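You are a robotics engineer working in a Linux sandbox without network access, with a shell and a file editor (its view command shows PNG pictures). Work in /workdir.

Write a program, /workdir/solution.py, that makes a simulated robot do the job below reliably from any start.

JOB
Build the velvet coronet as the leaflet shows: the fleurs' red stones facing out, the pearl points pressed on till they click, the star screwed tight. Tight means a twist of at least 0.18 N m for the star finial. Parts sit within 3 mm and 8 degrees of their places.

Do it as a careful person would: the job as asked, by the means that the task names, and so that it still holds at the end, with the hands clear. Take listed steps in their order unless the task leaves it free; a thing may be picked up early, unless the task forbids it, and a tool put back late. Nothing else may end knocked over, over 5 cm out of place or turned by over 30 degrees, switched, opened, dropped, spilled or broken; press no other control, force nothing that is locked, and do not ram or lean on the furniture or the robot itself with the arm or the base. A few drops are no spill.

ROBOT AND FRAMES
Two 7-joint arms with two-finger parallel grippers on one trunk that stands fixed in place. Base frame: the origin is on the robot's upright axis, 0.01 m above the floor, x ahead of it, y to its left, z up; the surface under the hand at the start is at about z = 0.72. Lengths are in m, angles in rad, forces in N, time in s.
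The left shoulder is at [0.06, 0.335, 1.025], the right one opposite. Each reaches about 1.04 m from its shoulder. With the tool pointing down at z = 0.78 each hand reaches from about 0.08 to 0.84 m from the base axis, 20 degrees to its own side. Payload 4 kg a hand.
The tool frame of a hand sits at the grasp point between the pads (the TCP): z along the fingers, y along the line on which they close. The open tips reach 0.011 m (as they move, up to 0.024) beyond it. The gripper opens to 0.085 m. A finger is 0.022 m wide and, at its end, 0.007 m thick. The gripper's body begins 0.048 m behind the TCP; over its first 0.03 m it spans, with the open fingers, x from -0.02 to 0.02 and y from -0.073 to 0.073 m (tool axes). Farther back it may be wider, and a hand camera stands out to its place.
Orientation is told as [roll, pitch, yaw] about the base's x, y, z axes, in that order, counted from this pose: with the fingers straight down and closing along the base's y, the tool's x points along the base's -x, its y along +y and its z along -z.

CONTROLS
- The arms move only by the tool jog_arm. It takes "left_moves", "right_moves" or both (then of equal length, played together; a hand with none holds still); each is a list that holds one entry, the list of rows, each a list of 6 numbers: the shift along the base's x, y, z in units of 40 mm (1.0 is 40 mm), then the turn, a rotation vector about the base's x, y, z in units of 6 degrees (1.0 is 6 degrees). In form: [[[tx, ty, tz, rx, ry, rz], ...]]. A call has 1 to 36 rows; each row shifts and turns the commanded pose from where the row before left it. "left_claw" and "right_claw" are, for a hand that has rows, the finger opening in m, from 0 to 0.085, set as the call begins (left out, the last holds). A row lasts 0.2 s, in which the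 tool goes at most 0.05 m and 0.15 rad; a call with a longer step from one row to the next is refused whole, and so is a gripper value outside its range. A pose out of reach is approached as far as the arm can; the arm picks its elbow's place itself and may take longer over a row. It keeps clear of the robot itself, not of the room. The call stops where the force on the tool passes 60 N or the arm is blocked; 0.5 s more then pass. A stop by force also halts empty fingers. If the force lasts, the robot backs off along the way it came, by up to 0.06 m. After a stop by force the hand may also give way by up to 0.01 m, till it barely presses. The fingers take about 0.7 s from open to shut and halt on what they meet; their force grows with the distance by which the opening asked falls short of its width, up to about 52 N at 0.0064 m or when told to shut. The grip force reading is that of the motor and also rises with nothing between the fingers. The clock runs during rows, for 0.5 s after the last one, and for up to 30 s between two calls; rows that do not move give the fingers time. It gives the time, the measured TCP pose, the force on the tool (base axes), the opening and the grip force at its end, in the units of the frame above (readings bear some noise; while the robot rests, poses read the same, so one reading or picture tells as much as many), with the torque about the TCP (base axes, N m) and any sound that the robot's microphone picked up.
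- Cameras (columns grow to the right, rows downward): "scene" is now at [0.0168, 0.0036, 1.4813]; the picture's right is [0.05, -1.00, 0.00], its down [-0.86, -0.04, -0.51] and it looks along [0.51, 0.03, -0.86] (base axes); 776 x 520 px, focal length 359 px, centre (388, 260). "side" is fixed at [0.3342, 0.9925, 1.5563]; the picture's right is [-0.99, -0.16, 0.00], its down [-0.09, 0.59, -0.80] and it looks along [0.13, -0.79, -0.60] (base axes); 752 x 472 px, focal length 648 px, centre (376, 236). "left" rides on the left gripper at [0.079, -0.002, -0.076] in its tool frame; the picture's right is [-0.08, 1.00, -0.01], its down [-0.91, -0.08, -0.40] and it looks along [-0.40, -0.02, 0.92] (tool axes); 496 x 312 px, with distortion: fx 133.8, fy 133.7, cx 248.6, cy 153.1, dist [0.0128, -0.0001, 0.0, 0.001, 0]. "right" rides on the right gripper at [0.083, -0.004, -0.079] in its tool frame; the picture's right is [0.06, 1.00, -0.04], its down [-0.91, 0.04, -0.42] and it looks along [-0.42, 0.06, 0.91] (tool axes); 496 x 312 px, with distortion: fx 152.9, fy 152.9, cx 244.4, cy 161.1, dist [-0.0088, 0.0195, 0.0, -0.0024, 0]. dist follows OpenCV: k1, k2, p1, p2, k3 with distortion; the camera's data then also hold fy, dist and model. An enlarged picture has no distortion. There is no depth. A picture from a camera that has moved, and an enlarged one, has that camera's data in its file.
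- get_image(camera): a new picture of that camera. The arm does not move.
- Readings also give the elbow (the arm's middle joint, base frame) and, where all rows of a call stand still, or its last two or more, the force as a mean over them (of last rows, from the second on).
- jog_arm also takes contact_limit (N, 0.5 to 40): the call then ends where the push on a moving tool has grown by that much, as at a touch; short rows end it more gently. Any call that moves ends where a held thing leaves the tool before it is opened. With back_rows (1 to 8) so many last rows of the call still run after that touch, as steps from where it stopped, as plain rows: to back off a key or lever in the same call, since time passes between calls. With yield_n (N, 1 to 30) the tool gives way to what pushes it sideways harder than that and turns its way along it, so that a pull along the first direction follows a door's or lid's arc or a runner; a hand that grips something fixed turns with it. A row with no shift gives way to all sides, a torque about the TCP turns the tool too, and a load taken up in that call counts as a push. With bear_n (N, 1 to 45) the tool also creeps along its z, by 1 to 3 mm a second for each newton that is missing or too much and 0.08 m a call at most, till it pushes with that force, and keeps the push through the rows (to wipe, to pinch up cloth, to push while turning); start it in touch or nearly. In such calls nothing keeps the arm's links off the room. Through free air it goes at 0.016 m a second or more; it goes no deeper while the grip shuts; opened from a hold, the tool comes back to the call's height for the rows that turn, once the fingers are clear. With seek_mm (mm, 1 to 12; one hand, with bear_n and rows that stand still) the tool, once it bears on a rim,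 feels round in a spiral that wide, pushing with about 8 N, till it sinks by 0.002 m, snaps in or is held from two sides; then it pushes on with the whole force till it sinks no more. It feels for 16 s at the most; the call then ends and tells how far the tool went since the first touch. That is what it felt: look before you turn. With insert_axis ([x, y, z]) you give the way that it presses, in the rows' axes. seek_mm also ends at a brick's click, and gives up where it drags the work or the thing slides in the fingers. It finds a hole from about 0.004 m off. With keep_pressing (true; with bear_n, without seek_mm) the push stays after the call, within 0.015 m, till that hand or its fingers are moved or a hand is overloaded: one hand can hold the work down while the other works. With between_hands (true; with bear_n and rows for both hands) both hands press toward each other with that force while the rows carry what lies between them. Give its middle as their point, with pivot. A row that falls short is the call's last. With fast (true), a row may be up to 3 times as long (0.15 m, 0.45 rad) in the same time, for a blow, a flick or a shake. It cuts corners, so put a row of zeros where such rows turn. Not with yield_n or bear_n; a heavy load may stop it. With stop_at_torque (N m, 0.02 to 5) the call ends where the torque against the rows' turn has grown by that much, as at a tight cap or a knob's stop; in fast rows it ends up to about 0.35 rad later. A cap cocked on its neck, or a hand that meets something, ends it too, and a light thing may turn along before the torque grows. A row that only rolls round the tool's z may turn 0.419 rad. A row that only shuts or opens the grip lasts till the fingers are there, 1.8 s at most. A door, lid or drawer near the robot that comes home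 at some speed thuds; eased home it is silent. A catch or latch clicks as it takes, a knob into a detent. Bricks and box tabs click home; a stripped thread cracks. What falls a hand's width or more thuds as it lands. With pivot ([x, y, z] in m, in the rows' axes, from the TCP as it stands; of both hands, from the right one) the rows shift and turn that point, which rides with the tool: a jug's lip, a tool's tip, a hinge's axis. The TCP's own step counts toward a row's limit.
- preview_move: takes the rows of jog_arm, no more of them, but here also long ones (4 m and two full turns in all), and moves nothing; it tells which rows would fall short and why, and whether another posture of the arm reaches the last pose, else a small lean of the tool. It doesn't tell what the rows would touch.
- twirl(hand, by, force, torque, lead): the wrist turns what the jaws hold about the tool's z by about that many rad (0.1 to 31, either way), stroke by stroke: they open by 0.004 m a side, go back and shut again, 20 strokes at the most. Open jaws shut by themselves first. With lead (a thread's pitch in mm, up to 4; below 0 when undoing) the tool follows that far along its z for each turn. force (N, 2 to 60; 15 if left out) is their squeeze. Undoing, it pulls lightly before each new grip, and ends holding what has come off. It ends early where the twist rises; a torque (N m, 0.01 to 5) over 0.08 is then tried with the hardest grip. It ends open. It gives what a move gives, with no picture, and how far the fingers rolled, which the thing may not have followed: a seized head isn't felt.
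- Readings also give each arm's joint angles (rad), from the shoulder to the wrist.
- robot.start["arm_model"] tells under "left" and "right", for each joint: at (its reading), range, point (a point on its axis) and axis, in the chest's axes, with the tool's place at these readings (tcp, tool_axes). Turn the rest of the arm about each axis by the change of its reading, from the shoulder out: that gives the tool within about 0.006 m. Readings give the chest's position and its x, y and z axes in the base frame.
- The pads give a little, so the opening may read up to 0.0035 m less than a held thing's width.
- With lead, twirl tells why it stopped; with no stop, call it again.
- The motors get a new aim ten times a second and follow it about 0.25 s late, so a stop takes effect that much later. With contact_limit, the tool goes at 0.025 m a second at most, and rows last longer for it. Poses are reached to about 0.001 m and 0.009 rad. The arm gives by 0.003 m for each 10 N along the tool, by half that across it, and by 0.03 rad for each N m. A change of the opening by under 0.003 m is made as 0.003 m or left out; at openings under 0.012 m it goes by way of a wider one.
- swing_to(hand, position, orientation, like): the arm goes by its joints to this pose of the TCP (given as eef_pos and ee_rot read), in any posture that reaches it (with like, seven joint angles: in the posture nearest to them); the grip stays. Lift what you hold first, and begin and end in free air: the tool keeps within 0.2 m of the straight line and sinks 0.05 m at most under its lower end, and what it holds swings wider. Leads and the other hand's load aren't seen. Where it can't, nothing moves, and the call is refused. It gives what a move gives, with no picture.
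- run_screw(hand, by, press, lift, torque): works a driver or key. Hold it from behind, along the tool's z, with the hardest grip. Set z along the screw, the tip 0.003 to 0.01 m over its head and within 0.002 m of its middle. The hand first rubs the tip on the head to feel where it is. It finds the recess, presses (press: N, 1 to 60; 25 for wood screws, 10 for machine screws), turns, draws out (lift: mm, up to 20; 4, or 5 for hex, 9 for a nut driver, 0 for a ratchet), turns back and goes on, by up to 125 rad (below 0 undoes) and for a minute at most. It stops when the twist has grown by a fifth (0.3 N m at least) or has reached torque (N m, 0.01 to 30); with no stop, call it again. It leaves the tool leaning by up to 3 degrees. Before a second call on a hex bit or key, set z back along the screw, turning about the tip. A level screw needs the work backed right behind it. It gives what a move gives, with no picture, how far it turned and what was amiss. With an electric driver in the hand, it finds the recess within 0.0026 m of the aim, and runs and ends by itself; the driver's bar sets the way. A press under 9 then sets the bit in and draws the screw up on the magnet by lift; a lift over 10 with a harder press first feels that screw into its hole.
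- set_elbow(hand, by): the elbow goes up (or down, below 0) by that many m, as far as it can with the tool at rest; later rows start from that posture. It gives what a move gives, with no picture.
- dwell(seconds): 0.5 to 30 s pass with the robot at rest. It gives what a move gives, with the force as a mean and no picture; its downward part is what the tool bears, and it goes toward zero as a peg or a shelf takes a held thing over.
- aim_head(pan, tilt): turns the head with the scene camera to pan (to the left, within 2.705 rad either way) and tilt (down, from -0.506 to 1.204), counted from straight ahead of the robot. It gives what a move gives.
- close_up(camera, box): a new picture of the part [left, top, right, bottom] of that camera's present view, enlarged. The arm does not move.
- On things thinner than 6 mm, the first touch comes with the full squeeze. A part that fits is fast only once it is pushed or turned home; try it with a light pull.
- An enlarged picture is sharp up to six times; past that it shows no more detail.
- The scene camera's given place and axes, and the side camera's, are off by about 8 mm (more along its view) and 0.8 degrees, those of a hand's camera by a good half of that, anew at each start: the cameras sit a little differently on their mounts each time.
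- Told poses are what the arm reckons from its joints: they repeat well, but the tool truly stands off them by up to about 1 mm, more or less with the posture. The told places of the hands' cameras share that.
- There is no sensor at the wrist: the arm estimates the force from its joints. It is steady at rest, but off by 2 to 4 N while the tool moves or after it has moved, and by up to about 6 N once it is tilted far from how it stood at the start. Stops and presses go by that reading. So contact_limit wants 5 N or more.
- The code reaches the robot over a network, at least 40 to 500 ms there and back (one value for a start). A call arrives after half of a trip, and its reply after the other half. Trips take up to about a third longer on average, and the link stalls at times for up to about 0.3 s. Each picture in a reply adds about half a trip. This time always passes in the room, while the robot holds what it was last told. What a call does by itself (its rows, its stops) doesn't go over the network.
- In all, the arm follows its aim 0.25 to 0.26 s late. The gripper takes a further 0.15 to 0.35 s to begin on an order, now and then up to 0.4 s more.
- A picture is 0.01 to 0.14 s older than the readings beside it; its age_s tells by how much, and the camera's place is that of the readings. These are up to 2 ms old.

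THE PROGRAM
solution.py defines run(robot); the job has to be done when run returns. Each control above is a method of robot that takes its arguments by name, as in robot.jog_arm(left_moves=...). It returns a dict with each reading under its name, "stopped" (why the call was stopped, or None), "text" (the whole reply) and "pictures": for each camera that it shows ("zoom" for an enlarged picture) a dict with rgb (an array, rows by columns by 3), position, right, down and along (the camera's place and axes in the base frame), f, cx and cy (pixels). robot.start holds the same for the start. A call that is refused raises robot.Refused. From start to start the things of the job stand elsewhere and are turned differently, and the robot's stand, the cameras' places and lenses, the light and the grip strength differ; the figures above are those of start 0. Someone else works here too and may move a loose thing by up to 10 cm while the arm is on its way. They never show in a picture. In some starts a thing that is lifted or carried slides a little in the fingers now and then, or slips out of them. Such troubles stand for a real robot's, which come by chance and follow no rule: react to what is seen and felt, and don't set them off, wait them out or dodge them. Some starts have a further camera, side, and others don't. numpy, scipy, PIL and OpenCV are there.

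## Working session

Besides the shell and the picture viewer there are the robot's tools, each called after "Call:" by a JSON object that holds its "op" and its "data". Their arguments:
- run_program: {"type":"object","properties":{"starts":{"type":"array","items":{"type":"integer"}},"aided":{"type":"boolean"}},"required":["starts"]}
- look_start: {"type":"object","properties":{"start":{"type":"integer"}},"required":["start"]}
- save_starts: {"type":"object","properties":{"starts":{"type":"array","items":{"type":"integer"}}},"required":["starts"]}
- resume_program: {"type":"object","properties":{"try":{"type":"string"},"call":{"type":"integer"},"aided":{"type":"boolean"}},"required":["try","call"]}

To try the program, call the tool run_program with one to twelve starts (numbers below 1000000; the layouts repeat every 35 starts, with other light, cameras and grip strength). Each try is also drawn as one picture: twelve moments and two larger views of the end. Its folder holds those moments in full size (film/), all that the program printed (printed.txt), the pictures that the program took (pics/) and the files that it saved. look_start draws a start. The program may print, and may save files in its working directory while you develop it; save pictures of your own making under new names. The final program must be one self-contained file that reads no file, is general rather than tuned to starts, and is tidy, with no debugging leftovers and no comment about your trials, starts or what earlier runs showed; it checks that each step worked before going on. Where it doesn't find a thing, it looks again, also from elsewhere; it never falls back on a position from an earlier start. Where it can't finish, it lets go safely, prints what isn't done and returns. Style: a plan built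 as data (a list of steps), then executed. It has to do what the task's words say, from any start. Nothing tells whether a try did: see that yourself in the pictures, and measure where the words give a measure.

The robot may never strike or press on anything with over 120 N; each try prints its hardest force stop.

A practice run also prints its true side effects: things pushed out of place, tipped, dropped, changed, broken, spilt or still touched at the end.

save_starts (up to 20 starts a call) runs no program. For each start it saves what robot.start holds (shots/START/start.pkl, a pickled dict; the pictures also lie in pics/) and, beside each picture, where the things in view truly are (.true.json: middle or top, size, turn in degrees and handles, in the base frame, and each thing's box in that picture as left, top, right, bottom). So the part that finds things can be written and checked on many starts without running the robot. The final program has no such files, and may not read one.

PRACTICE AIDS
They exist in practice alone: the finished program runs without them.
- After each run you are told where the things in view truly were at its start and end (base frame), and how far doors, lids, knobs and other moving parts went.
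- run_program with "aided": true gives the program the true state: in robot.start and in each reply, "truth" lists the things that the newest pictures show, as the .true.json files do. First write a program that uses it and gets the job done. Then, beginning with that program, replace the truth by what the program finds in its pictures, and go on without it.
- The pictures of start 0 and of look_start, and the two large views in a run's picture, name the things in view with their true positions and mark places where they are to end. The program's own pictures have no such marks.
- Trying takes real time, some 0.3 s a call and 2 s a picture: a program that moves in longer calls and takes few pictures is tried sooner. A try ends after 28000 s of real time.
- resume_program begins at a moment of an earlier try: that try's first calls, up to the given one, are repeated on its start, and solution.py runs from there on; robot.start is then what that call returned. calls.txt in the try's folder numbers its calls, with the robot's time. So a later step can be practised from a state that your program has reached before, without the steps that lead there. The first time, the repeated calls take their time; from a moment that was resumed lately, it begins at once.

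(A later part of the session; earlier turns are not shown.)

```bash
cd /workdir && cat src/a_geom.py src/d_rig.py src/g_motion.py
```

```text
"""Builds the velvet coronet with two arms.

Things are found by fitting the outlines of small solid models to enlarged
pictures. Poses are 4 x 4 matrices in metres. The board's frame has its origin
under the post, x to the robot's right and y away from it.
"""
import copy
import itertools
from dataclasses import dataclass, replace
from functools import cached_property, lru_cache

import cv2
import numpy as np
from scipy import ndimage
from scipy.optimize import least_squares
from scipy.spatial import ConvexHull, cKDTree
from scipy.spatial.transform import Rotation

MM = 0.001
DEG = np.pi / 180
HANDS = ("left", "right")
OTHER = {"left": "right", "right": "left"}
SIDE = {"left": 1, "right": -1}


class Trouble(Exception):
    """A step has not worked this time."""


# ---------------------------------------------------------------- poses

def pose(position=(0, 0, 0), rotation=None):
    result = np.eye(4)
    result[:3, 3] = position
    if rotation is not None:
        result[:3, :3] = rotation
    return result


def shift(x=0.0, y=0.0, z=0.0):
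    return pose((x, y, z))


def turn(x=0.0, y=0.0, z=0.0):
    return nudge((0, 0, 0, x, y, z))


def nudge(six):
    """The pose of a shift and a rotation vector."""
    return pose(six[:3], cv2.Rodrigues(np.array(six[3:6], float))[0])


def inverse(frame):
    return np.linalg.inv(frame)


def apply(frame, points):
    return np.asarray(points) @ frame[:3, :3].T + frame[:3, 3]


def difference(start, goal):
    """Shift and rotation vector, in the base's axes, from start to goal."""
    spin = Rotation.from_matrix(goal[:3, :3] @ start[:3, :3].T).as_rotvec()
    return np.r_[goal[:3, 3] - start[:3, 3], spin]


def moved(frame, six):
    """The frame, shifted, and turned about its own origin, in the base's axes."""
    return pose(frame[:3, 3] + six[:3], nudge(six)[:3, :3] @ frame[:3, :3])


def along(axes, six):
    """A shift and a rotation vector along the axes of a pose, in the base's axes."""
    return (np.reshape(six, (2, 3)) @ axes[:3, :3].T).ravel()


def length(vectors):
    return np.linalg.norm(vectors, axis=-1)


def unit(vectors):
    return vectors / (length(vectors)[..., None] + 1e-12)


def first(entry):
    return entry[0]


def ramp(value, zero, one):
    return np.clip((value - zero) / (one - zero), 0, 1)


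DOWN = turn(y=np.pi)


# ---------------------------------------------------------------- the robot

ROW = np.array([0.04] * 3 + [6 * DEG] * 3)
UPPER_ARM, FOREARM, WRIST = 0.4208, 0.3143, 0.3095
WIDE_OPEN = 0.085


def shoulder(hand):
    return np.array([0.06, 0.33 * SIDE[hand], 1.025])


def tip(opening):
    """How far the fingertips reach beyond the tool's centre point."""
    return np.sqrt((57.15 * MM) ** 2 - (opening / 2 - 5.5 * MM) ** 2) - 33 * MM


@lru_cache(maxsize=256)
def hand_boxes(wide, narrow):
    """Boxes in the tool's frame that hold the hand at any opening between these two."""
    inner, outer, end = narrow / 2 / MM, wide / 2 / MM, tip(narrow) / MM
    finger = [(11, inner, outer + 7.5, end - 37.5, end), (7.5, inner, outer + 16, end - 12, end - 4),
              (7.5, inner, outer + 20, end - 24, end - 12), (12, inner, outer + 25, end - 38, end - 24)]
    finger += [(20, inner + 5 - 0.4 * inner * i, min(outer + 33 + 10 * i, 74), end - 50 - 12 * i, end - 38 - 12 * i)
               for i in range(3)]
    body = [(-20, 20, min(outer + 64, 74), -80, -48), (-39, 39, 39, -125, -78), (-47, 47, 47, -350, -125),
            (-65, -37, 20, -125, -85), (60, 104, 24, -125, -72), (35, 78, 48, -170, -125)]
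    boxes = [((-x, side * near, back), (x, side * far, front)) for x, near, far, back, front in finger for side in (-1, 1)]
    boxes += [((low, -y, back), (high, y, front)) for low, high, y, back, front in body]
    return np.sort(boxes, axis=1) * MM


def posture(hand, tools):
    """The arm's stretch, the wrist's bend and the wrist's roll that these tool poses call for."""
    way = tools[..., :3, 3] - WRIST * tools[..., :3, 2] - shoulder(hand)
    stretch, ahead = length(way), unit(way)
    out = unit(np.cross((0, 0, SIDE[hand]), ahead))
    bulge = np.cos(25 * DEG) * np.cross(ahead, out) * SIDE[hand] + np.sin(25 * DEG) * out
    along = np.clip((stretch ** 2 + FOREARM ** 2 - UPPER_ARM ** 2) / (2 * stretch * FOREARM), -1, 1)[..., None]
    forearm = np.einsum("...i,...ij->...j", along * ahead - np.sqrt(1 - along ** 2) * bulge, tools[..., :3, :3])
    return stretch, np.arccos(forearm[..., 2]), -SIDE[hand] * np.arctan2(forearm[..., 1], forearm[..., 0])


class Arm:
    def __init__(self, rig, hand):
        self.rig, self.hand = rig, hand
        self.offset = np.zeros(3)
        self.aim = self.pose
        self.load, self.grip = None, None

    def reading(self, name):
        return np.array(self.rig.readings[f"{self.hand}_{name}"], float)

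    @property
    def pose(self):
        rotation = Rotation.from_euler("xyz", self.reading("ee_rot")).as_matrix()
        return pose(self.reading("eef_pos") + self.offset, rotation) @ DOWN

    @property
    def opening(self):
        return float(self.reading("opening"))

    @property
    def other(self):
        return self.rig.arms[OTHER[self.hand]]

    @property
    def camera(self):
        return self.rig.cameras[self.hand]

    def correct(self, offset):
        """Takes note of how far the tool truly stands off its readings."""
        self.aim, self.offset = pose(offset - self.offset) @ self.aim, offset

    def links(self):
        """Points on the forearm and on the upper arm."""
        joints = [apply(self.pose, (0, 0, -WRIST)), self.reading("elbow"), shoulder(self.hand)]
        return [np.concatenate(np.linspace(a, b, 8)[:, None] + ball(0.05, 0, "robot", 8).points)
                for a, b in zip(joints, joints[1:])]

    def solids(self):
        opening = self.grip.width + 2.5 * MM if self.load else self.opening
        boxes = hand_boxes(opening, opening) + [[-0.5 * MM], [0.5 * MM]]
        return (placed(self.pose, [block(*box.T, "robot") for box in boxes])
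                + [Solid(link, "robot") for link in self.links()])

    def follow(self, path, opening=None, **options):
        """Takes the tool through these poses, one a row, and tells whether something stopped it."""
        if opening is not None:
            options[f"{self.hand}_claw"] = float(min(opening, WIDE_OPEN))
        for first in range(0, len(path), 36):
            poses = path[first:first + 36]
            rows = [(difference(start, goal) / ROW).tolist() for start, goal in zip([self.aim, *poses], poses)]
            reply = self.rig.call("jog_arm", **{f"{self.hand}_moves": [rows]}, **options)
            miss = difference(poses[-1], self.pose)
            short = length(miss[:3]) > 4 * MM or length(miss[3:]) > 3 * DEG
            settled = reply["stopped"] or short or "bear_n" in options or "out of reach" in reply["text"]
            self.aim = self.pose if settled else moved(poses[-1], 0.3 * miss)
            if reply["stopped"]:
                return True
            if short and "bear_n" not in options:
                raise Trouble(f"the {self.hand} hand has not reached its goal")
        return False

    def slide(self, goal, step=0.012, opening=None, **options):
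        """Takes the tool straight to a pose near by, and tells whether something stopped it."""
        way = difference(self.aim, goal)
        count = int(max(length(way[:3]) / step, length(way[3:]) / 0.1)) + 1
        return self.follow([moved(self.aim, way * (i + 1) / count) for i in range(count)], opening, **options)

    def take(self, part, grip):
        part.put(part.pose, self)
        self.load, self.grip = part, grip


class Camera:
    def __init__(self, rig, name, picture):
        self.rig, self.name = rig, name
        self.arm = rig.arms.get(name)
        self.whole = View(picture)
        self.mount = inverse(self.arm.pose) @ self.whole.told if self.arm else self.whole.told
        self.correction = np.eye(4)

    @property
    def pose(self):
        return (self.arm.pose if self.arm else np.eye(4)) @ self.mount @ self.correction

    def look(self, points, tiles=(1, 1)):
        """An enlarged view of these points, pieced together from so many pictures across and down."""
        size, tiles = self.whole.size, np.array(tiles)
        pixels = np.clip(self.whole.pixels(apply(inverse(self.pose), points)), 0, size)
        low, high = pixels.min(0), pixels.max(0)
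        box = np.minimum(np.ceil(size * max(*((high - low) / tiles + 2) / size, 1 / 6)), size)
        tiles = np.clip(np.ceil((high - low - 2) / (box - 2)), 1, tiles).astype(int)
        first = np.rint((low + high - (box - 2) * tiles) / 2 - 1)
        corners = [np.clip(first + (box - 2) * index, 0, size - box) for index in np.ndindex(*tiles)]
        replies = [self.rig.call("close_up", camera=self.name, box=[int(edge) for edge in (*corner, *corner + box)])
                   for corner in corners]
        view = View(pieced([reply["pictures"]["zoom"] for reply in replies]),
                    [solid for arm in self.rig.arms.values() for solid in arm.solids()])
        return self.corrected(view)

    def corrected(self, view):
        view.pose = pose(self.arm.offset if self.arm else 0) @ view.told @ self.correction
        return view


class Rig:
    """The robot with its latest readings and the sounds that it has heard."""

    def __init__(self, robot):
        self.robot = robot
        self.readings = dict(robot.start)
        self.sounds = []
        self.arms = {hand: Arm(self, hand) for hand in HANDS}
        self.cameras = {name: Camera(self, name, robot.start["pictures"][name]) for name in ("scene", *HANDS)}

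    def call(self, control, **arguments):
        try:
            reply = getattr(self.robot, control)(**arguments)
        except self.robot.Refused as refusal:
            raise Trouble(f"{control} was refused: {refusal}") from refusal
        self.readings.update(reply)
        if reply.get("heard"):
            self.sounds.append(str(reply["heard"]))
        return reply

    def has_heard(self, sound):
        return any(sound in heard for heard in self.sounds)


# ---------------------------------------------------------------- getting about

PARKING_JOINTS = [-0.8, 0.3, -0.8, 1.6, 0.2, 1.5, 1.2]


def parking(hand, yaw):
    return shift(0.38, 0.42 * SIDE[hand], 1.08) @ turn(z=yaw) @ DOWN


def state_of(tool):
    """A tool's position, its tilt about x and y, and its yaw."""
    tilt = unit(np.cross((0, 0, -1), tool[:3, 2])) * np.arccos(np.clip(-tool[2, 2], -1, 1))
    level = turn(*-tilt) @ tool @ DOWN
    return np.r_[tool[:3, 3], tilt[:2], np.arctan2(level[1, 0], level[0, 0])]


def tool_at(state):
    return pose(state[:3]) @ turn(state[3], state[4]) @ turn(z=state[5]) @ DOWN


def strain(hand, tools):
    """How awkward these tool poses are for an arm; infinite out of its reach."""
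    stretch, bend, roll = posture(hand, tools)
    tilt = np.arccos(np.clip(-tools[..., 2, 2], -1, 1))
    cost = (tilt / 0.5 + 2 * ramp(stretch, 0.68, 0.72) + ramp(stretch, 0.38, 0.28) + ramp(bend, 0.6, 0.35)
            + 1.5 * ramp(abs(roll - 0.15), 2.2, 2.85))
    possible = ((stretch < 0.72) & (stretch > 0.28) & (bend > 0.35) & (bend < 1.9) & (abs(roll - 0.15) < 2.85)
                & (tilt < 56 * DEG))
    return np.where(possible, cost, np.inf)


class Mover:
    """Takes the hands from place to place, clear of all that is known."""

    def __init__(self, rig, bench):
        self.rig, self.bench = rig, bench

    @staticmethod
    def boxes(arm, opening):
        boxes = hand_boxes(max(opening, arm.opening), min(opening, arm.opening))
        load = placed(arm.load.local, arm.load.kind.model) if arm.load else []
        return np.array([*boxes, *((solid.points.min(0), solid.points.max(0)) for solid in load)])

    def obstacles(self, arm):
        other = apply(arm.other.pose, hand_cloud(5 * int(arm.other.opening / (5 * MM) + 1)))
        return np.c_[self.bench.obstacles(arm.load), cloud_of(other, *arm.other.links())]

    @staticmethod
    def rolls(arm, states):
        """The wrist's roll along a way that starts where the arm is."""
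        rolls = np.unwrap(posture(arm.hand, np.array([tool_at(state) for state in states]))[2])
        return rolls + 2 * np.pi * np.rint((arm.reading("joint angles")[6] - rolls[0]) / (2 * np.pi))

    def routes(self, arm, goal):
        """Ways to the goal as lists of states, the short and low ones first."""
        start, end = state_of(arm.aim), state_of(goal)
        end[5] += SIDE[arm.hand] * 2 * np.pi * np.rint(self.rolls(arm, np.linspace(start, end, 30))[-1] / (2 * np.pi))
        hubs = apply(self.bench.board.pose, [(x, y, 0) for x in (-0.21, 0, 0.21) for y in (-0.12, 0)])
        lowest = min(start[2], end[2])
        routes = [[start, end]]
        for height in np.arange(lowest, max(lowest, self.bench.board.position[2] + 0.32) + 0.015, 0.015):
            up, over = (np.r_[state[:2], max(state[2], height), state[3:]] for state in (start, end))
            routes.append([start, up, over, end])
            routes += [[start, up, np.r_[x, y, height, 0, 0, start[5]], np.r_[x, y, height, 0, 0, end[5]], over, end]
                       for x, y, _ in hubs]
        return sorted(routes, key=lambda route: length(np.diff(route, axis=0)[:, :3]).sum() + 0.01 * len(route))

    def within_reach(self, arm, route):
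        states = np.concatenate([np.linspace(a, b, 8) for a, b in zip(route, route[1:])])
        stretch, bend, _ = posture(arm.hand, np.array([tool_at(state) for state in states]))
        twist = abs(self.rolls(arm, states) - 0.15)
        return all(values.max() <= max(limit, values[0] + 0.001)
                   for values, limit in ((stretch, 0.724), (-stretch, -0.25), (-bend, -0.25), (twist, 3.0)))

    def is_free(self, start, end, boxes, obstacles, margin):
        sweep = length(end[:3] - start[:3]) + 0.2 * length(end[3:5] - start[3:5]) + 0.11 * abs(end[5] - start[5])
        done = 0
        while done < sweep:
            spare = self.bench.clearance(boxes, tool_at(start + (end - start) * done / sweep), obstacles) - margin
            if spare < 0:
                return False
            done += spare + max(0.7 * margin, 3 * MM)
        return True

    def route(self, arm, goal, opening):
        """The best way that keeps a margin, which is smaller only while leaving or nearing a tight spot."""
        boxes, obstacles = self.boxes(arm, opening), self.obstacles(arm)
        first, last = (self.bench.clearance(boxes, tool, obstacles) - 2 * MM for tool in (arm.aim, goal))
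        routes = self.routes(arm, goal)

        @lru_cache(maxsize=None)
        def free(start, end, margin):
            return self.is_free(np.array(start), np.array(end), boxes, obstacles, margin)

        for margin in (12 * MM, 5 * MM):
            for route in routes:
                margins = [margin] * (len(route) - 1)
                if len(route) > 2:
                    margins[0], margins[-1] = min(margin, first), min(margin, last)
                if (all(free(tuple(a), tuple(b), least) for a, b, least in zip(route, route[1:], margins))
                        and self.within_reach(arm, route)):
                    return route
        raise Trouble(f"the {arm.hand} hand has no free way")

    def travel(self, arm, goal, opening=None):
        route = self.route(arm, goal, arm.opening if opening is None else opening)
        path = []
        for start, end in zip(route, route[1:]):
            way = end - start
            count = np.ceil(max(length(way[:3]) / 0.035, (length(way[3:5]) + abs(way[5])) / 0.145))
            if count:
                path += [tool_at(start + way * min(row / count, 1)) for row in np.arange(1, count + 2)]
        if arm.follow(path or [goal], opening):
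            raise Trouble(f"the {arm.hand} hand was stopped on its way")

    def park(self, arm):
        spots = np.array([parking(arm.hand, yaw * DEG) for yaw in range(0, 360, 30)])
        if length(arm.pose[:3, 3] - spots[0, :3, 3]) > 0.01:
            turning = abs(posture(arm.hand, spots)[2] - arm.reading("joint angles")[6])
            self.travel(arm, spots[np.argmin(3 * strain(arm.hand, spots) + turning)])

    def lookouts(self, arm, point, distance, aside=0.45):
        """Tool poses in free air from which the hand's camera sees a point past the fingers, easy ones first."""
        tilts = [(0, 0)] + [(0.4 * np.cos(a), 0.4 * np.sin(a)) for a in np.arange(8) * np.pi / 4]
        backs = [pose(-arm.camera.mount[:3, 3] - distance * unit(np.array([-0.1, side, 1]))) for side in (-aside, aside)]
        tools = np.array([tool_at(np.r_[point, tilt, yaw * DEG]) @ back
                          for tilt in tilts for yaw in range(0, 360, 45) for back in backs])
        costs = strain(arm.hand, tools)
        boxes, obstacles = self.boxes(arm, WIDE_OPEN), self.obstacles(arm)
        return [tools[index] for index in np.argsort(costs)
                if costs[index] < 2.2 and self.bench.clearance(boxes, tools[index], obstacles) > 0.03]

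    def watch(self, holder):
        """Takes the other hand to where its camera sees this one's load from the side."""
        arm, part = holder.other, holder.load
        marks = apply(part.pose, part.kind.cloud[::len(part.kind.cloud) // 40])
        blinds = holder.solids() + [solid for thing in self.bench.known(part, self.bench.band) for solid in thing.solids()]

        def cost(tool):
            eye = apply(tool, arm.camera.mount[:3, 3])
            hidden = np.min([solid.entry(eye, unit(marks - eye)) for solid in blinds], 0) < length(marks - eye)
            wrists = apply(tool, (0, 0, -WRIST)) - apply(holder.pose, (0, 0, -WRIST))
            return (strain(arm.hand, tool) + 8 * hidden.mean() + 6 * length(eye - part.position)
                    + 5 * ramp(abs(unit(eye - part.position) @ holder.pose[:3, 1]), 0.75, 0)
                    + 6 * ramp(SIDE[arm.hand] * wrists[1], 0.2, 0))

        spots = [spot for distance in (0.22, 0.3, 0.4) for spot in self.lookouts(arm, part.position, distance, 0.95)]
        self.travel_to_any(arm, sorted(spots, key=cost)[:6])

    def travel_to_any(self, arm, goals):
        for goal in goals:
            try:
                return self.travel(arm, goal)
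            except Trouble:
                continue
        raise Trouble(f"the {arm.hand} hand cannot get a view there")
```

```bash
cd /workdir && cat src/e_parts.py src/f_bench.py src/j_plan.py
```

```text
# ---------------------------------------------------------------- the kinds of parts and how to hold them

ROUND = 24
FROM_TOP = DOWN
FROM_SIDE = turn(y=np.pi / 2)
FROM_FACE = turn(z=np.pi / 2) @ FROM_SIDE


@dataclass
class Hold:
    """A family of grips at a point of a part, in mm and degrees.

    One with the use "fit" can put the part in its place, one with "pass" leaves
    room for the other hand to take it, and one with "shift" can only move it to
    a better spot. The tool may be twisted about its own axis, pitched about the
    line on which it closes, set aside, and reach so far past the point.
    """
    use: str
    point: tuple
    width: float
    approach: np.ndarray
    pasts: tuple
    pitch: int = 45
    asides: tuple = (0,)
    twist: float = 0
    cost: float = 0


@dataclass(eq=False)
class Grip:
    """A pose of the tool in a part's frame."""
    use: str
    frame: np.ndarray
    width: float
    cost: float


def surface(model, step):
    """Points about a step apart on the surfaces of a model."""
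    points = []
    for solid in model:
        for a, b, c in solid.points[ConvexHull(solid.points).simplices]:
            u, v = np.meshgrid(*(np.linspace(0, 1, int(1.5 * length(corner - a) / step) + 2) for corner in (b, c)))
            points.append(a + np.c_[u[u + v <= 1], v[u + v <= 1]] @ [b - a, c - a])
    points = np.concatenate([solid.points for solid in model] + points)
    return points[np.unique(np.rint(points / step), axis=0, return_index=True)[1]]


class Kind:
    """A kind of thing, in metres at its true size, with its frame halfway up its axis.

    It looks the same folds times in a turn about that axis. rests are the turns
    (in degrees about x and y) in which it is mostly found and can be set down,
    falls the other ones in which it can lie or lean.
    """

    def __init__(self, name, model, size, folds=1, rests=((0, 0),), falls=(), holds=(), reversible=False,
                 centred=True, grain=2.5):
        heights = np.concatenate([solid.points[:, 2] for solid in model])
        self.half = heights.max() / 2 * size * MM if centred else 0
        self.to_frame = shift(z=-self.half) @ scaled(size * MM)
        self.name, self.size, self.folds, self.reversible, self.grain = name, size, folds, reversible, grain * MM
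        self.model = placed(self.to_frame, model)
        self.corners = np.concatenate([solid.points for solid in self.model])
        self.radius = length(self.corners).max()
        self.twins = [turn(z=2 * np.pi * i / folds) for i in range(folds)]
        self.steady = [self.resting(*angles) for angles in rests]
        self.rests, self.falls = self.lying(rests), self.lying(falls)
        self.grips = [grip for hold in holds for grip in self.grips_of(hold)]
        self.outlines = {}

    @cached_property
    def cloud(self):
        return surface(self.model, self.grain)

    def resting(self, x, y):
        rest = turn(x * DEG, y * DEG)
        return shift(z=-apply(rest, self.corners)[:, 2].min()) @ rest

    def lying(self, turns):
        """Poses on a level floor, with every yaw that makes a difference."""
        poses = []
        for x, y in turns:
            rest = self.resting(x, y)
            corners = apply(rest, self.corners)
            upright = x == y == 0
            span = 2 * np.pi / (self.folds if upright else 1)
            count = 1 if upright and self.folds == ROUND else int(span * length(corners[:, :2]).max() / (4 * MM)) + 1
            poses += [turn(z=span * i / count) @ rest for i in range(count)]
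        return poses

    def grips_of(self, hold):
        width = hold.width * self.size * MM
        if hold.approach is FROM_SIDE:
            spins = [(turn(z=spin * DEG), abs(spin) / 30) for spin in (-20, -10, 0, 10, 20)]
        else:
            spins = [(twin, 0) for twin in (self.twins if self.folds > 1 else [np.eye(4), turn(z=np.pi)])]
        flips = (0,) if hold.approach is FROM_TOP and not any(hold.point[:2]) else (0, np.pi)
        for (spin, cost), pitch, past, aside, flip in itertools.product(
                spins, range(-hold.pitch, hold.pitch + 1, 15), hold.pasts, hold.asides, flips):
            frame = (spin @ pose(apply(self.to_frame, hold.point)) @ hold.approach @ turn(z=hold.twist * DEG)
                     @ turn(y=pitch * DEG) @ shift(x=aside * MM, z=past * MM - tip(width)) @ turn(z=flip))
            yield Grip(hold.use, frame, width,
                       hold.cost + cost + 0.4 * hold.pasts.index(past) + 0.08 * abs(aside - hold.asides[0]))

    def outline(self, eye):
        """A rough outline as seen from about that place."""
        key = (*np.rint(6 * unit(eye)), np.rint(2 * np.log(length(eye))))
        if key not in self.outlines:
            self.outlines[key] = outline(self.model, eye, self.radius / 10)
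        return self.outlines[key]

    def nearest(self, frame, like):
        """Of the poses that look the same as frame, the one that is turned most like another."""
        if self.reversible and frame[:3, 2] @ like[:3, 2] < 0:
            frame = frame @ DOWN
        between = frame[:3, :3].T @ like[:3, :3]
        spin = np.arctan2(between[1, 0] - between[0, 1], between[0, 0] + between[1, 1])
        fold = 2 * np.pi / self.folds
        return frame @ turn(z=spin if self.folds == ROUND else fold * np.rint(spin / fold))

    def error(self, frame, goal):
        """The distance and the angle by which a pose is off a goal."""
        way = difference(frame, self.nearest(goal, frame))
        return length(way[:3]), length(way[3:])

    def standard(self, frame):
        """Of the poses that look the same, the one with z upward and, if round, x downward."""
        if self.reversible and frame[2, 2] < 0:
            frame = frame @ DOWN
        if self.folds == ROUND:
            frame = frame @ turn(z=np.arctan2(-frame[2, 1], -frame[2, 0]))
        return frame


def catalogue(size):
    edges = (0, 4, -4, 7.5, -7.5)
    fleur = [Hold("fit", (0, 0, 48), 4.4, FROM_TOP, (8, 5)),
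             Hold("pass", (0, 0, 16.2), 18.2, FROM_FACE, (3, 1.3), 15, (6, 0)),
             Hold("shift", (0, 0, 31), 38.5, FROM_FACE, (3, 1.3), asides=edges),
             Hold("shift", (0, 0, 29.7), 59.4, FROM_FACE, (3, 1.3), asides=edges, twist=90, cost=1)]
    pearl = [Hold("fit", (0, 0, 26.6), 13.6, FROM_TOP, (8,)),
             Hold("pass", (0, 0, 7), 11.8, FROM_SIDE, (3.5, 2.5), 30, (5.5, 4)),
             Hold("shift", (0, 0, 26.6), 13.6, FROM_SIDE, (4, 3), asides=edges),
             Hold("shift", (0, 0, 6), 11.8, FROM_SIDE, (3.5, 2), asides=(0, 7.5, -4), cost=0.3),
             Hold("shift", (0, 0, 16.7), 33.4, FROM_SIDE, (4, 3), asides=edges, twist=90, cost=0.6),
             *(Hold("shift", (0, 0, 26.6), 13.6, FROM_SIDE, (4, 3), asides=(-7.5,), twist=twist, cost=1)
               for twist in (-40, -20, 20, 40))]
    star = [Hold("fit", (0, 0, 26), 5.4, FROM_TOP, (8,), 15),
            Hold("pass", (0, 0, 7.4), 19.2, FROM_FACE, (4, 2.5), 30, (6,)),
            *(Hold("shift", (5 * np.sin(twist * DEG), 0, 20.6 + 5 * np.cos(twist * DEG)), 31, FROM_FACE, (3, 1.5),
                   asides=edges, twist=twist, cost=abs(twist) / 200) for twist in (-144, -72, 0, 72, 144)),
            Hold("shift", (0, 0, 18.4), 36.9, FROM_FACE, (3, 1.5), asides=edges, twist=90, cost=0.3)]
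    dome = [Hold("fit", (0, 0, 68), 16.9, FROM_TOP, (5,))]
    collar = [Hold("fit", (0, 0, 4.8), 30.3, FROM_TOP, (3.3, 2), asides=edges),
              Hold("pass", (0, 0, 4.8), 30.3, FROM_SIDE, (4,), 30, (6,))]
    orb = [Hold("fit", (0, 0, 13.3), 31, FROM_TOP, (7, 4), asides=edges),
           Hold("pass", (0, 0, 13.3), 31, FROM_SIDE, (4,), 45, (7,))]

    def arch(name, model, rise):
        holds = [Hold("fit", (31, 0, 81.3 + rise), 13.2, FROM_TOP, (7,)),
                 Hold("pass", (59.2, 0, 35), 3.7, FROM_FACE, (4,), 15)]
        return Kind(name, model, size, 2, falls=((86, 0),), holds=holds)

    kinds = [Kind("dome", dome_model(), size, ROUND, falls=((0, 25), (0, 90), (0, 150)), holds=dome, grain=4),
             arch("silver arch", silver_arch_model(), 0),
             arch("gold arch", gold_arch_model(), 5.7),
             Kind("orb", orb_model(), size, ROUND, falls=((0, 35), (0, 70), (0, 90)), holds=orb, reversible=True),
             Kind("fleur", fleur_model(), size, 1, ((0, 0), (90, 0)), ((-83, 0), (-97, 0)), fleur),
             Kind("pearl point", pearl_model(), size, ROUND, ((0, 0), (0, 88)), ((0, 65), (0, 115)), pearl),
             Kind("star", star_model(), size, 2, ((0, 0), (100, 0)), ((120, 0), (82, 0), (60, 0)), star),
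             Kind("collar", collar_model(), size, ROUND, falls=((0, 32), (0, 60)), holds=collar, reversible=True)]
    return {kind.name: kind for kind in kinds}


# ---------------------------------------------------------------- what stands where

BOX_CORNERS = np.array(list(itertools.product((0, 1), repeat=3)))


class Thing:
    """A thing whose pose is kept in the frame of what carries it: an arm, the band, or else the base."""

    def __init__(self, kind, frame=None):
        self.kind, self.local, self.carrier = kind, frame, None

    @property
    def known(self):
        return self.local is not None

    @property
    def pose(self):
        return self.carrier.pose @ self.local if self.carrier else self.local

    @property
    def position(self):
        return self.pose[:3, 3]

    def put(self, frame, carrier=None):
        self.local, self.carrier = inverse(carrier.pose) @ frame if carrier else frame, carrier

    def solids(self):
        return placed(self.pose, self.kind.model)

    def surroundings(self, margin):
        """The corners of a box round the thing."""
        span = np.array([self.kind.corners.min(0) - margin, self.kind.corners.max(0) + margin])
        return apply(self.pose, span[BOX_CORNERS, range(3)])


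def near(boxes, frame, cloud, within):
    """The points of a cloud (rows of x, y and z) that may lie within a distance of the boxes, in the boxes' frame."""
    back = inverse(frame).astype(np.float32)
    cloud = back[:3, :3] @ cloud + back[:3, 3:]
    low, high = (boxes[:, 0].min(0) - within).tolist(), (boxes[:, 1].max(0) + within).tolist()
    return cloud.compress(np.all([(a < row) & (row < b) for a, row, b in zip(low, cloud, high)], axis=0), axis=1)


def gap(boxes, cloud, most):
    """The least distance, along any axis, from boxes to a cloud; below zero for a point inside."""
    middles, halves = (np.float32(0.5 * (boxes[:, 1] + side * boxes[:, 0])).T[..., None] for side in (1, -1))
    return float((abs(cloud[:, None] - middles) - halves).max(0).min(initial=most))


def cloud_of(*points):
    return np.ascontiguousarray(np.concatenate(points).T, np.float32)


@lru_cache(maxsize=None)
def hand_cloud(millimetres):
    return surface([block(*box.T, "robot") for box in hand_boxes(millimetres * MM, millimetres * MM)], 7 * MM)


class Bench:
    """The band, the board, the parts and the furniture round them."""

    def __init__(self, band, board, size, names=()):
        self.size, self.mm = size, size * MM
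        self.band = Thing(Kind("band", band_model(), size, 4, centred=False, grain=4), band)
        self.board = Thing(Kind("board", felt_model(), size, 2, centred=False), board)
        self.stands = Kind("stands", stands_model(), size, centred=False, grain=3)
        corners = np.array([(1, 1), (1, -1), (-1, -1), (-1, 1), (1, 1)]) * FELT * self.mm
        edge = np.concatenate([np.linspace(a, b, int(length(b - a) / (3 * MM))) for a, b in zip(corners, corners[1:])])
        self.board_cloud = np.r_[self.stands.cloud, np.c_[edge, np.zeros(len(edge))]]
        self.leaflet, self.table_edge, self.furniture = None, None, np.zeros((0, 3))
        self.kinds = catalogue(size) if names else {}
        self.parts = [Thing(self.kinds[name]) for name in names]

    def furnish(self, leaflet, table_edge):
        """Takes note of the leaflet and of the rack that stands beyond the table's right edge."""
        self.leaflet, self.table_edge = leaflet, table_edge
        rack = block((table_edge + 0.015, table_edge + 0.05), (0.085, 0.5), (-0.02, 0.24), "rack")
        self.furniture = np.r_[apply(self.board.pose, surface([rack], 8 * MM)),
                               apply(leaflet.pose @ shift(y=-5 * MM), leaflet.kind.cloud)]

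    def loose(self, name=None):
        return [part for part in self.parts if not part.carrier and name in (None, part.kind.name)]

    def known(self, *but):
        return [thing for thing in (self.band, *self.parts) if thing.known and thing not in but]

    def missing(self, kind):
        return [part for part in self.parts if part.kind is kind and not part.known]

    def homes(self, kind):
        """The poses that a kind of part can have in the board's narrow stands."""
        return [self.board.pose @ shift(x * self.mm, y * self.mm, kind.half) @ turn(z=side * np.pi / 2)
                for x, y in FLEUR_STANDS for side in (-1, 1) if kind.name == "fleur"]

    def on_table(self, points):
        x, y, _ = apply(inverse(self.board.pose), points).T
        across, back, _ = apply(inverse(self.leaflet.pose), points).T
        return (-0.42 < x) & (x < self.table_edge) & (-0.2 < y) & (y < 0.26) & ((back < 0) | (abs(across) > 0.21))

    def on_felt(self, points, margin=0.0):
        return np.all(abs(apply(inverse(self.board.pose), points)[..., :2]) < np.multiply(FELT, self.mm) + margin, -1)

    def level(self, points):
        """The height of the table, the felt or the band's floor under each point."""
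        in_band = length((points - self.band.position)[..., :2]) < RIM * self.mm
        heights = np.where(in_band, BAND_FLOOR, np.where(self.on_felt(points), 0, -BOARD_THICKNESS))
        return self.board.position[2] + self.mm * heights

    def obstacles(self, *but):
        """Points on all that a hand has to keep off."""
        return cloud_of(*(apply(thing.pose, thing.kind.cloud) for thing in self.known(*but)),
                        apply(self.board.pose, self.board_cloud), self.furniture)

    def headroom(self, boxes, tool):
        """How high the boxes stay above what is under them."""
        corners = apply(tool, boxes[:, BOX_CORNERS, range(3)])
        return (corners[..., 2] - self.level(corners)).min()

    def clearance(self, boxes, tool, obstacles):
        return min(gap(boxes, near(boxes, tool, obstacles, 0.04), 0.04), self.headroom(boxes, tool))


# ---------------------------------------------------------------- choosing hands and grips

BACK_OFF = 0.04
DETOUR = {"fit": 0, "pass": 3, "shift": 10}


@dataclass
class Reach:
    """A way for an arm to hold a part that is at the pose frame, and how wide the fingers open there."""
    arm: Arm = None
    grip: Grip = None
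    frame: np.ndarray = None
    opening: float = 0
    cost: float = np.inf

    def __bool__(self):
        return bool(self.cost < np.inf)

    @property
    def tool(self):
        return self.frame @ self.grip.frame

    def plus(self, cost):
        return replace(self, cost=self.cost + cost)


def swept_boxes(width, margin):
    """The room that a hand needs to come at something so wide and shut on it."""
    return hand_boxes(width + 2 * margin, width) - [(0, 0, BACK_OFF), (0, 0, 0)]


def crowding(room):
    return np.interp(room / MM, (-1.5, 0, 1, 3, 7), (14, 5, 2, 0.6, 0), left=np.inf)


def cheapest(bounds, offer):
    """The cheapest of the reaches that offer gives for the indices of an array of lower bounds on their costs."""
    best = Reach()
    for index in np.argsort(bounds, axis=None)[:4000]:
        if bounds.flat[index] >= best.cost - 0.3:
            break
        best = min(best, offer(*np.unravel_index(index, bounds.shape)), key=lambda reach: reach.cost)
    return best


def strains(arm, frames, grips):
    """The arm's strain for each of a part's poses and each grip."""
    return strain(arm.hand, np.array(frames)[:, None] @ np.array([grip.frame for grip in grips]))


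class Planner:
    """Weighs the ways of getting one part to a seat, which it enters from a height above."""

    def __init__(self, rig, bench, part, seat, height):
        self.arms, self.bench, self.kind = list(rig.arms.values()), bench, part.kind
        self.seats = np.array([seat @ twin for twin in part.kind.twins])
        self.hovers = shift(z=height) @ self.seats
        self.obstacles = bench.obstacles(part)
        self.fitting = [grip for grip in part.kind.grips if grip.use == "fit"]
        self.costs = {}

    def reach(self, arm, grip, frame, obstacles=None):
        """The reach with the opening that leaves most room; its cost is that of the crowding."""
        tool = frame @ grip.frame
        if self.bench.headroom(hand_boxes(grip.width, grip.width), tool) < -0.3 * MM:
            return Reach()
        points = near(swept_boxes(grip.width, 7 * MM), tool, self.obstacles if obstacles is None else obstacles, 7 * MM)
        offers = []
        for margin in (7 * MM, 4 * MM, 2 * MM):
            boxes = swept_boxes(grip.width, margin)
            room = min(gap(boxes, points, 7 * MM), self.bench.headroom(boxes, tool) + 2 * MM, margin)
            offers.append(Reach(arm, grip, frame, grip.width + 2 * margin, crowding(room)))
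            if room > 0.6 * margin:
                break
        return min(offers, key=lambda reach: reach.cost)

    def seat_strains(self, arm, grips):
        return np.maximum(strains(arm, self.seats, grips), strains(arm, self.hovers, grips))

    def seating(self, arm, grip):
        """The best way to seat the part with this grip."""
        bounds = self.seat_strains(arm, [grip])[:, 0] + (0 if grip.use == "fit" else np.inf)
        return cheapest(bounds, lambda twin: self.reach(arm, grip, self.seats[twin]).plus(bounds[twin]))

    def handing(self, arm, grip):
        """The best way for the other hand to take the part, in the air, from this grip."""
        if grip.use != "pass":
            return Reach()
        spots = apply(self.bench.board.pose, list(itertools.product((-0.2, 0.15, 0.22), (-0.07, 0), (0.09, 0.14))))
        facing = turn(z=-np.arctan2(grip.frame[1, 2], grip.frame[0, 2]))
        frames = np.array([pose(spot) @ turn(z=(yaw - 90 * SIDE[arm.hand]) * DEG) @ turn(y=lean * DEG) @ facing
                           for spot in spots for yaw in range(-45, 46, 15) for lean in (25, 35, 45, 55)])
        boxes, hand = hand_boxes(grip.width + 0.016, grip.width), hand_cloud(int(grip.width / MM))
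        own = strains(arm, frames, [grip])[:, 0] + 10 * (frames[:, 2, 3] - spots[0, 2])
        for index in np.flatnonzero(own < np.inf):
            own[index] += crowding(self.bench.clearance(boxes, frames[index] @ grip.frame, self.obstacles) - 0.015)
        later = self.seat_strains(arm.other, self.fitting).min(0)
        meeting = 0.5 * (own[:, None] + strains(arm.other, frames, self.fitting)) - 1
        meeting += [taking.cost for taking in self.fitting]

        def offer(frame, taking):
            obstacles = np.c_[self.obstacles, cloud_of(apply(frames[frame] @ grip.frame, hand))]
            reach = self.reach(arm.other, self.fitting[taking], frames[frame], obstacles)
            return reach and reach.plus(meeting[frame, taking] + self.onward(arm.other, reach.grip))

        few = meeting <= np.sort(meeting, axis=0)[5]
        return cheapest(np.where(few, meeting + later, np.inf), offer)

    def onward(self, arm, grip):
        """About what it costs to get the part from this grip into its seat."""
        held = inverse(grip.frame)[:3]
        axes = held[:, 2 if self.kind.folds > 1 else slice(1, 3)]
        key = (arm, grip.use, *np.rint(5 * axes).flat, *np.rint(held[:, 3] / (4 * MM)) * (grip.use == "fit"))
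        if grip.use != "shift" and key not in self.costs:
            self.costs[key] = min(self.seating(arm, grip).cost, DETOUR["pass"] + self.handing(arm, grip).cost)
        return min(self.costs.get(key, np.inf), DETOUR["shift"])

    def picking_bounds(self, frames, grips):
        """The cost of picking before crowding, and the least that can follow: by arm, pose and grip."""
        own = np.array([strains(arm, frames, grips) for arm in self.arms]) + [grip.cost for grip in grips]
        seating = np.array([self.seat_strains(arm, grips).min(0, keepdims=True) for arm in self.arms])
        detours = np.array([DETOUR[grip.use] for grip in grips])
        return own, np.where(detours, detours, np.minimum(seating, DETOUR["shift"]))

    def picking(self, frame, grips=None):
        """The best way to pick the part up from this pose, counting all that must follow."""
        grips = grips or self.kind.grips
        own, later = self.picking_bounds([frame], grips)

        def offer(*index):
            arm, grip = self.arms[index[0]], grips[index[2]]
            reach = self.reach(arm, grip, frame)
            return reach and reach.plus(own[index] + self.onward(arm, grip))

        return cheapest(own + later, offer)

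    def free_spots(self):
        """Places on the felt with room round them, the roomiest first."""
        grid = itertools.product(np.arange(-0.27, 0.271, 0.01), np.arange(-0.1, 0.101, 0.01), (0,))
        spots = apply(self.bench.board.pose, list(grid))
        room = cKDTree(self.obstacles[:2].T).query(spots[:, :2])[0]
        chosen = []
        while not chosen or room.max() > self.kind.radius + 6 * MM:
            chosen.append(spots[room.argmax()])
            room[length(spots - chosen[-1]) < 0.05] = 0
        return chosen

    def laying(self, arm, grip):
        """The best way to set the part down from this grip, so that it is easy to take afresh."""
        frames = [pose(spot) @ turn(z=yaw * DEG) @ rest @ twin for spot in self.free_spots() for yaw in range(0, 360, 45)
                  for rest in self.kind.steady for twin in self.kind.twins[:1 if self.kind.folds == ROUND else 2]]
        own = strains(arm, frames, [grip])[:, 0]
        useful = [other for other in self.kind.grips if other.use != "shift"]
        bounds = own + np.add(*self.picking_bounds(frames, useful)).min((0, 2))

        def offer(index):
            reach = self.reach(arm, grip, shift(z=MM) @ frames[index])
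            return reach and reach.plus(own[index] + min(self.picking(frames[index], useful).cost, 30))

        return cheapest(np.minimum(bounds + 2, own + 30), offer)
```

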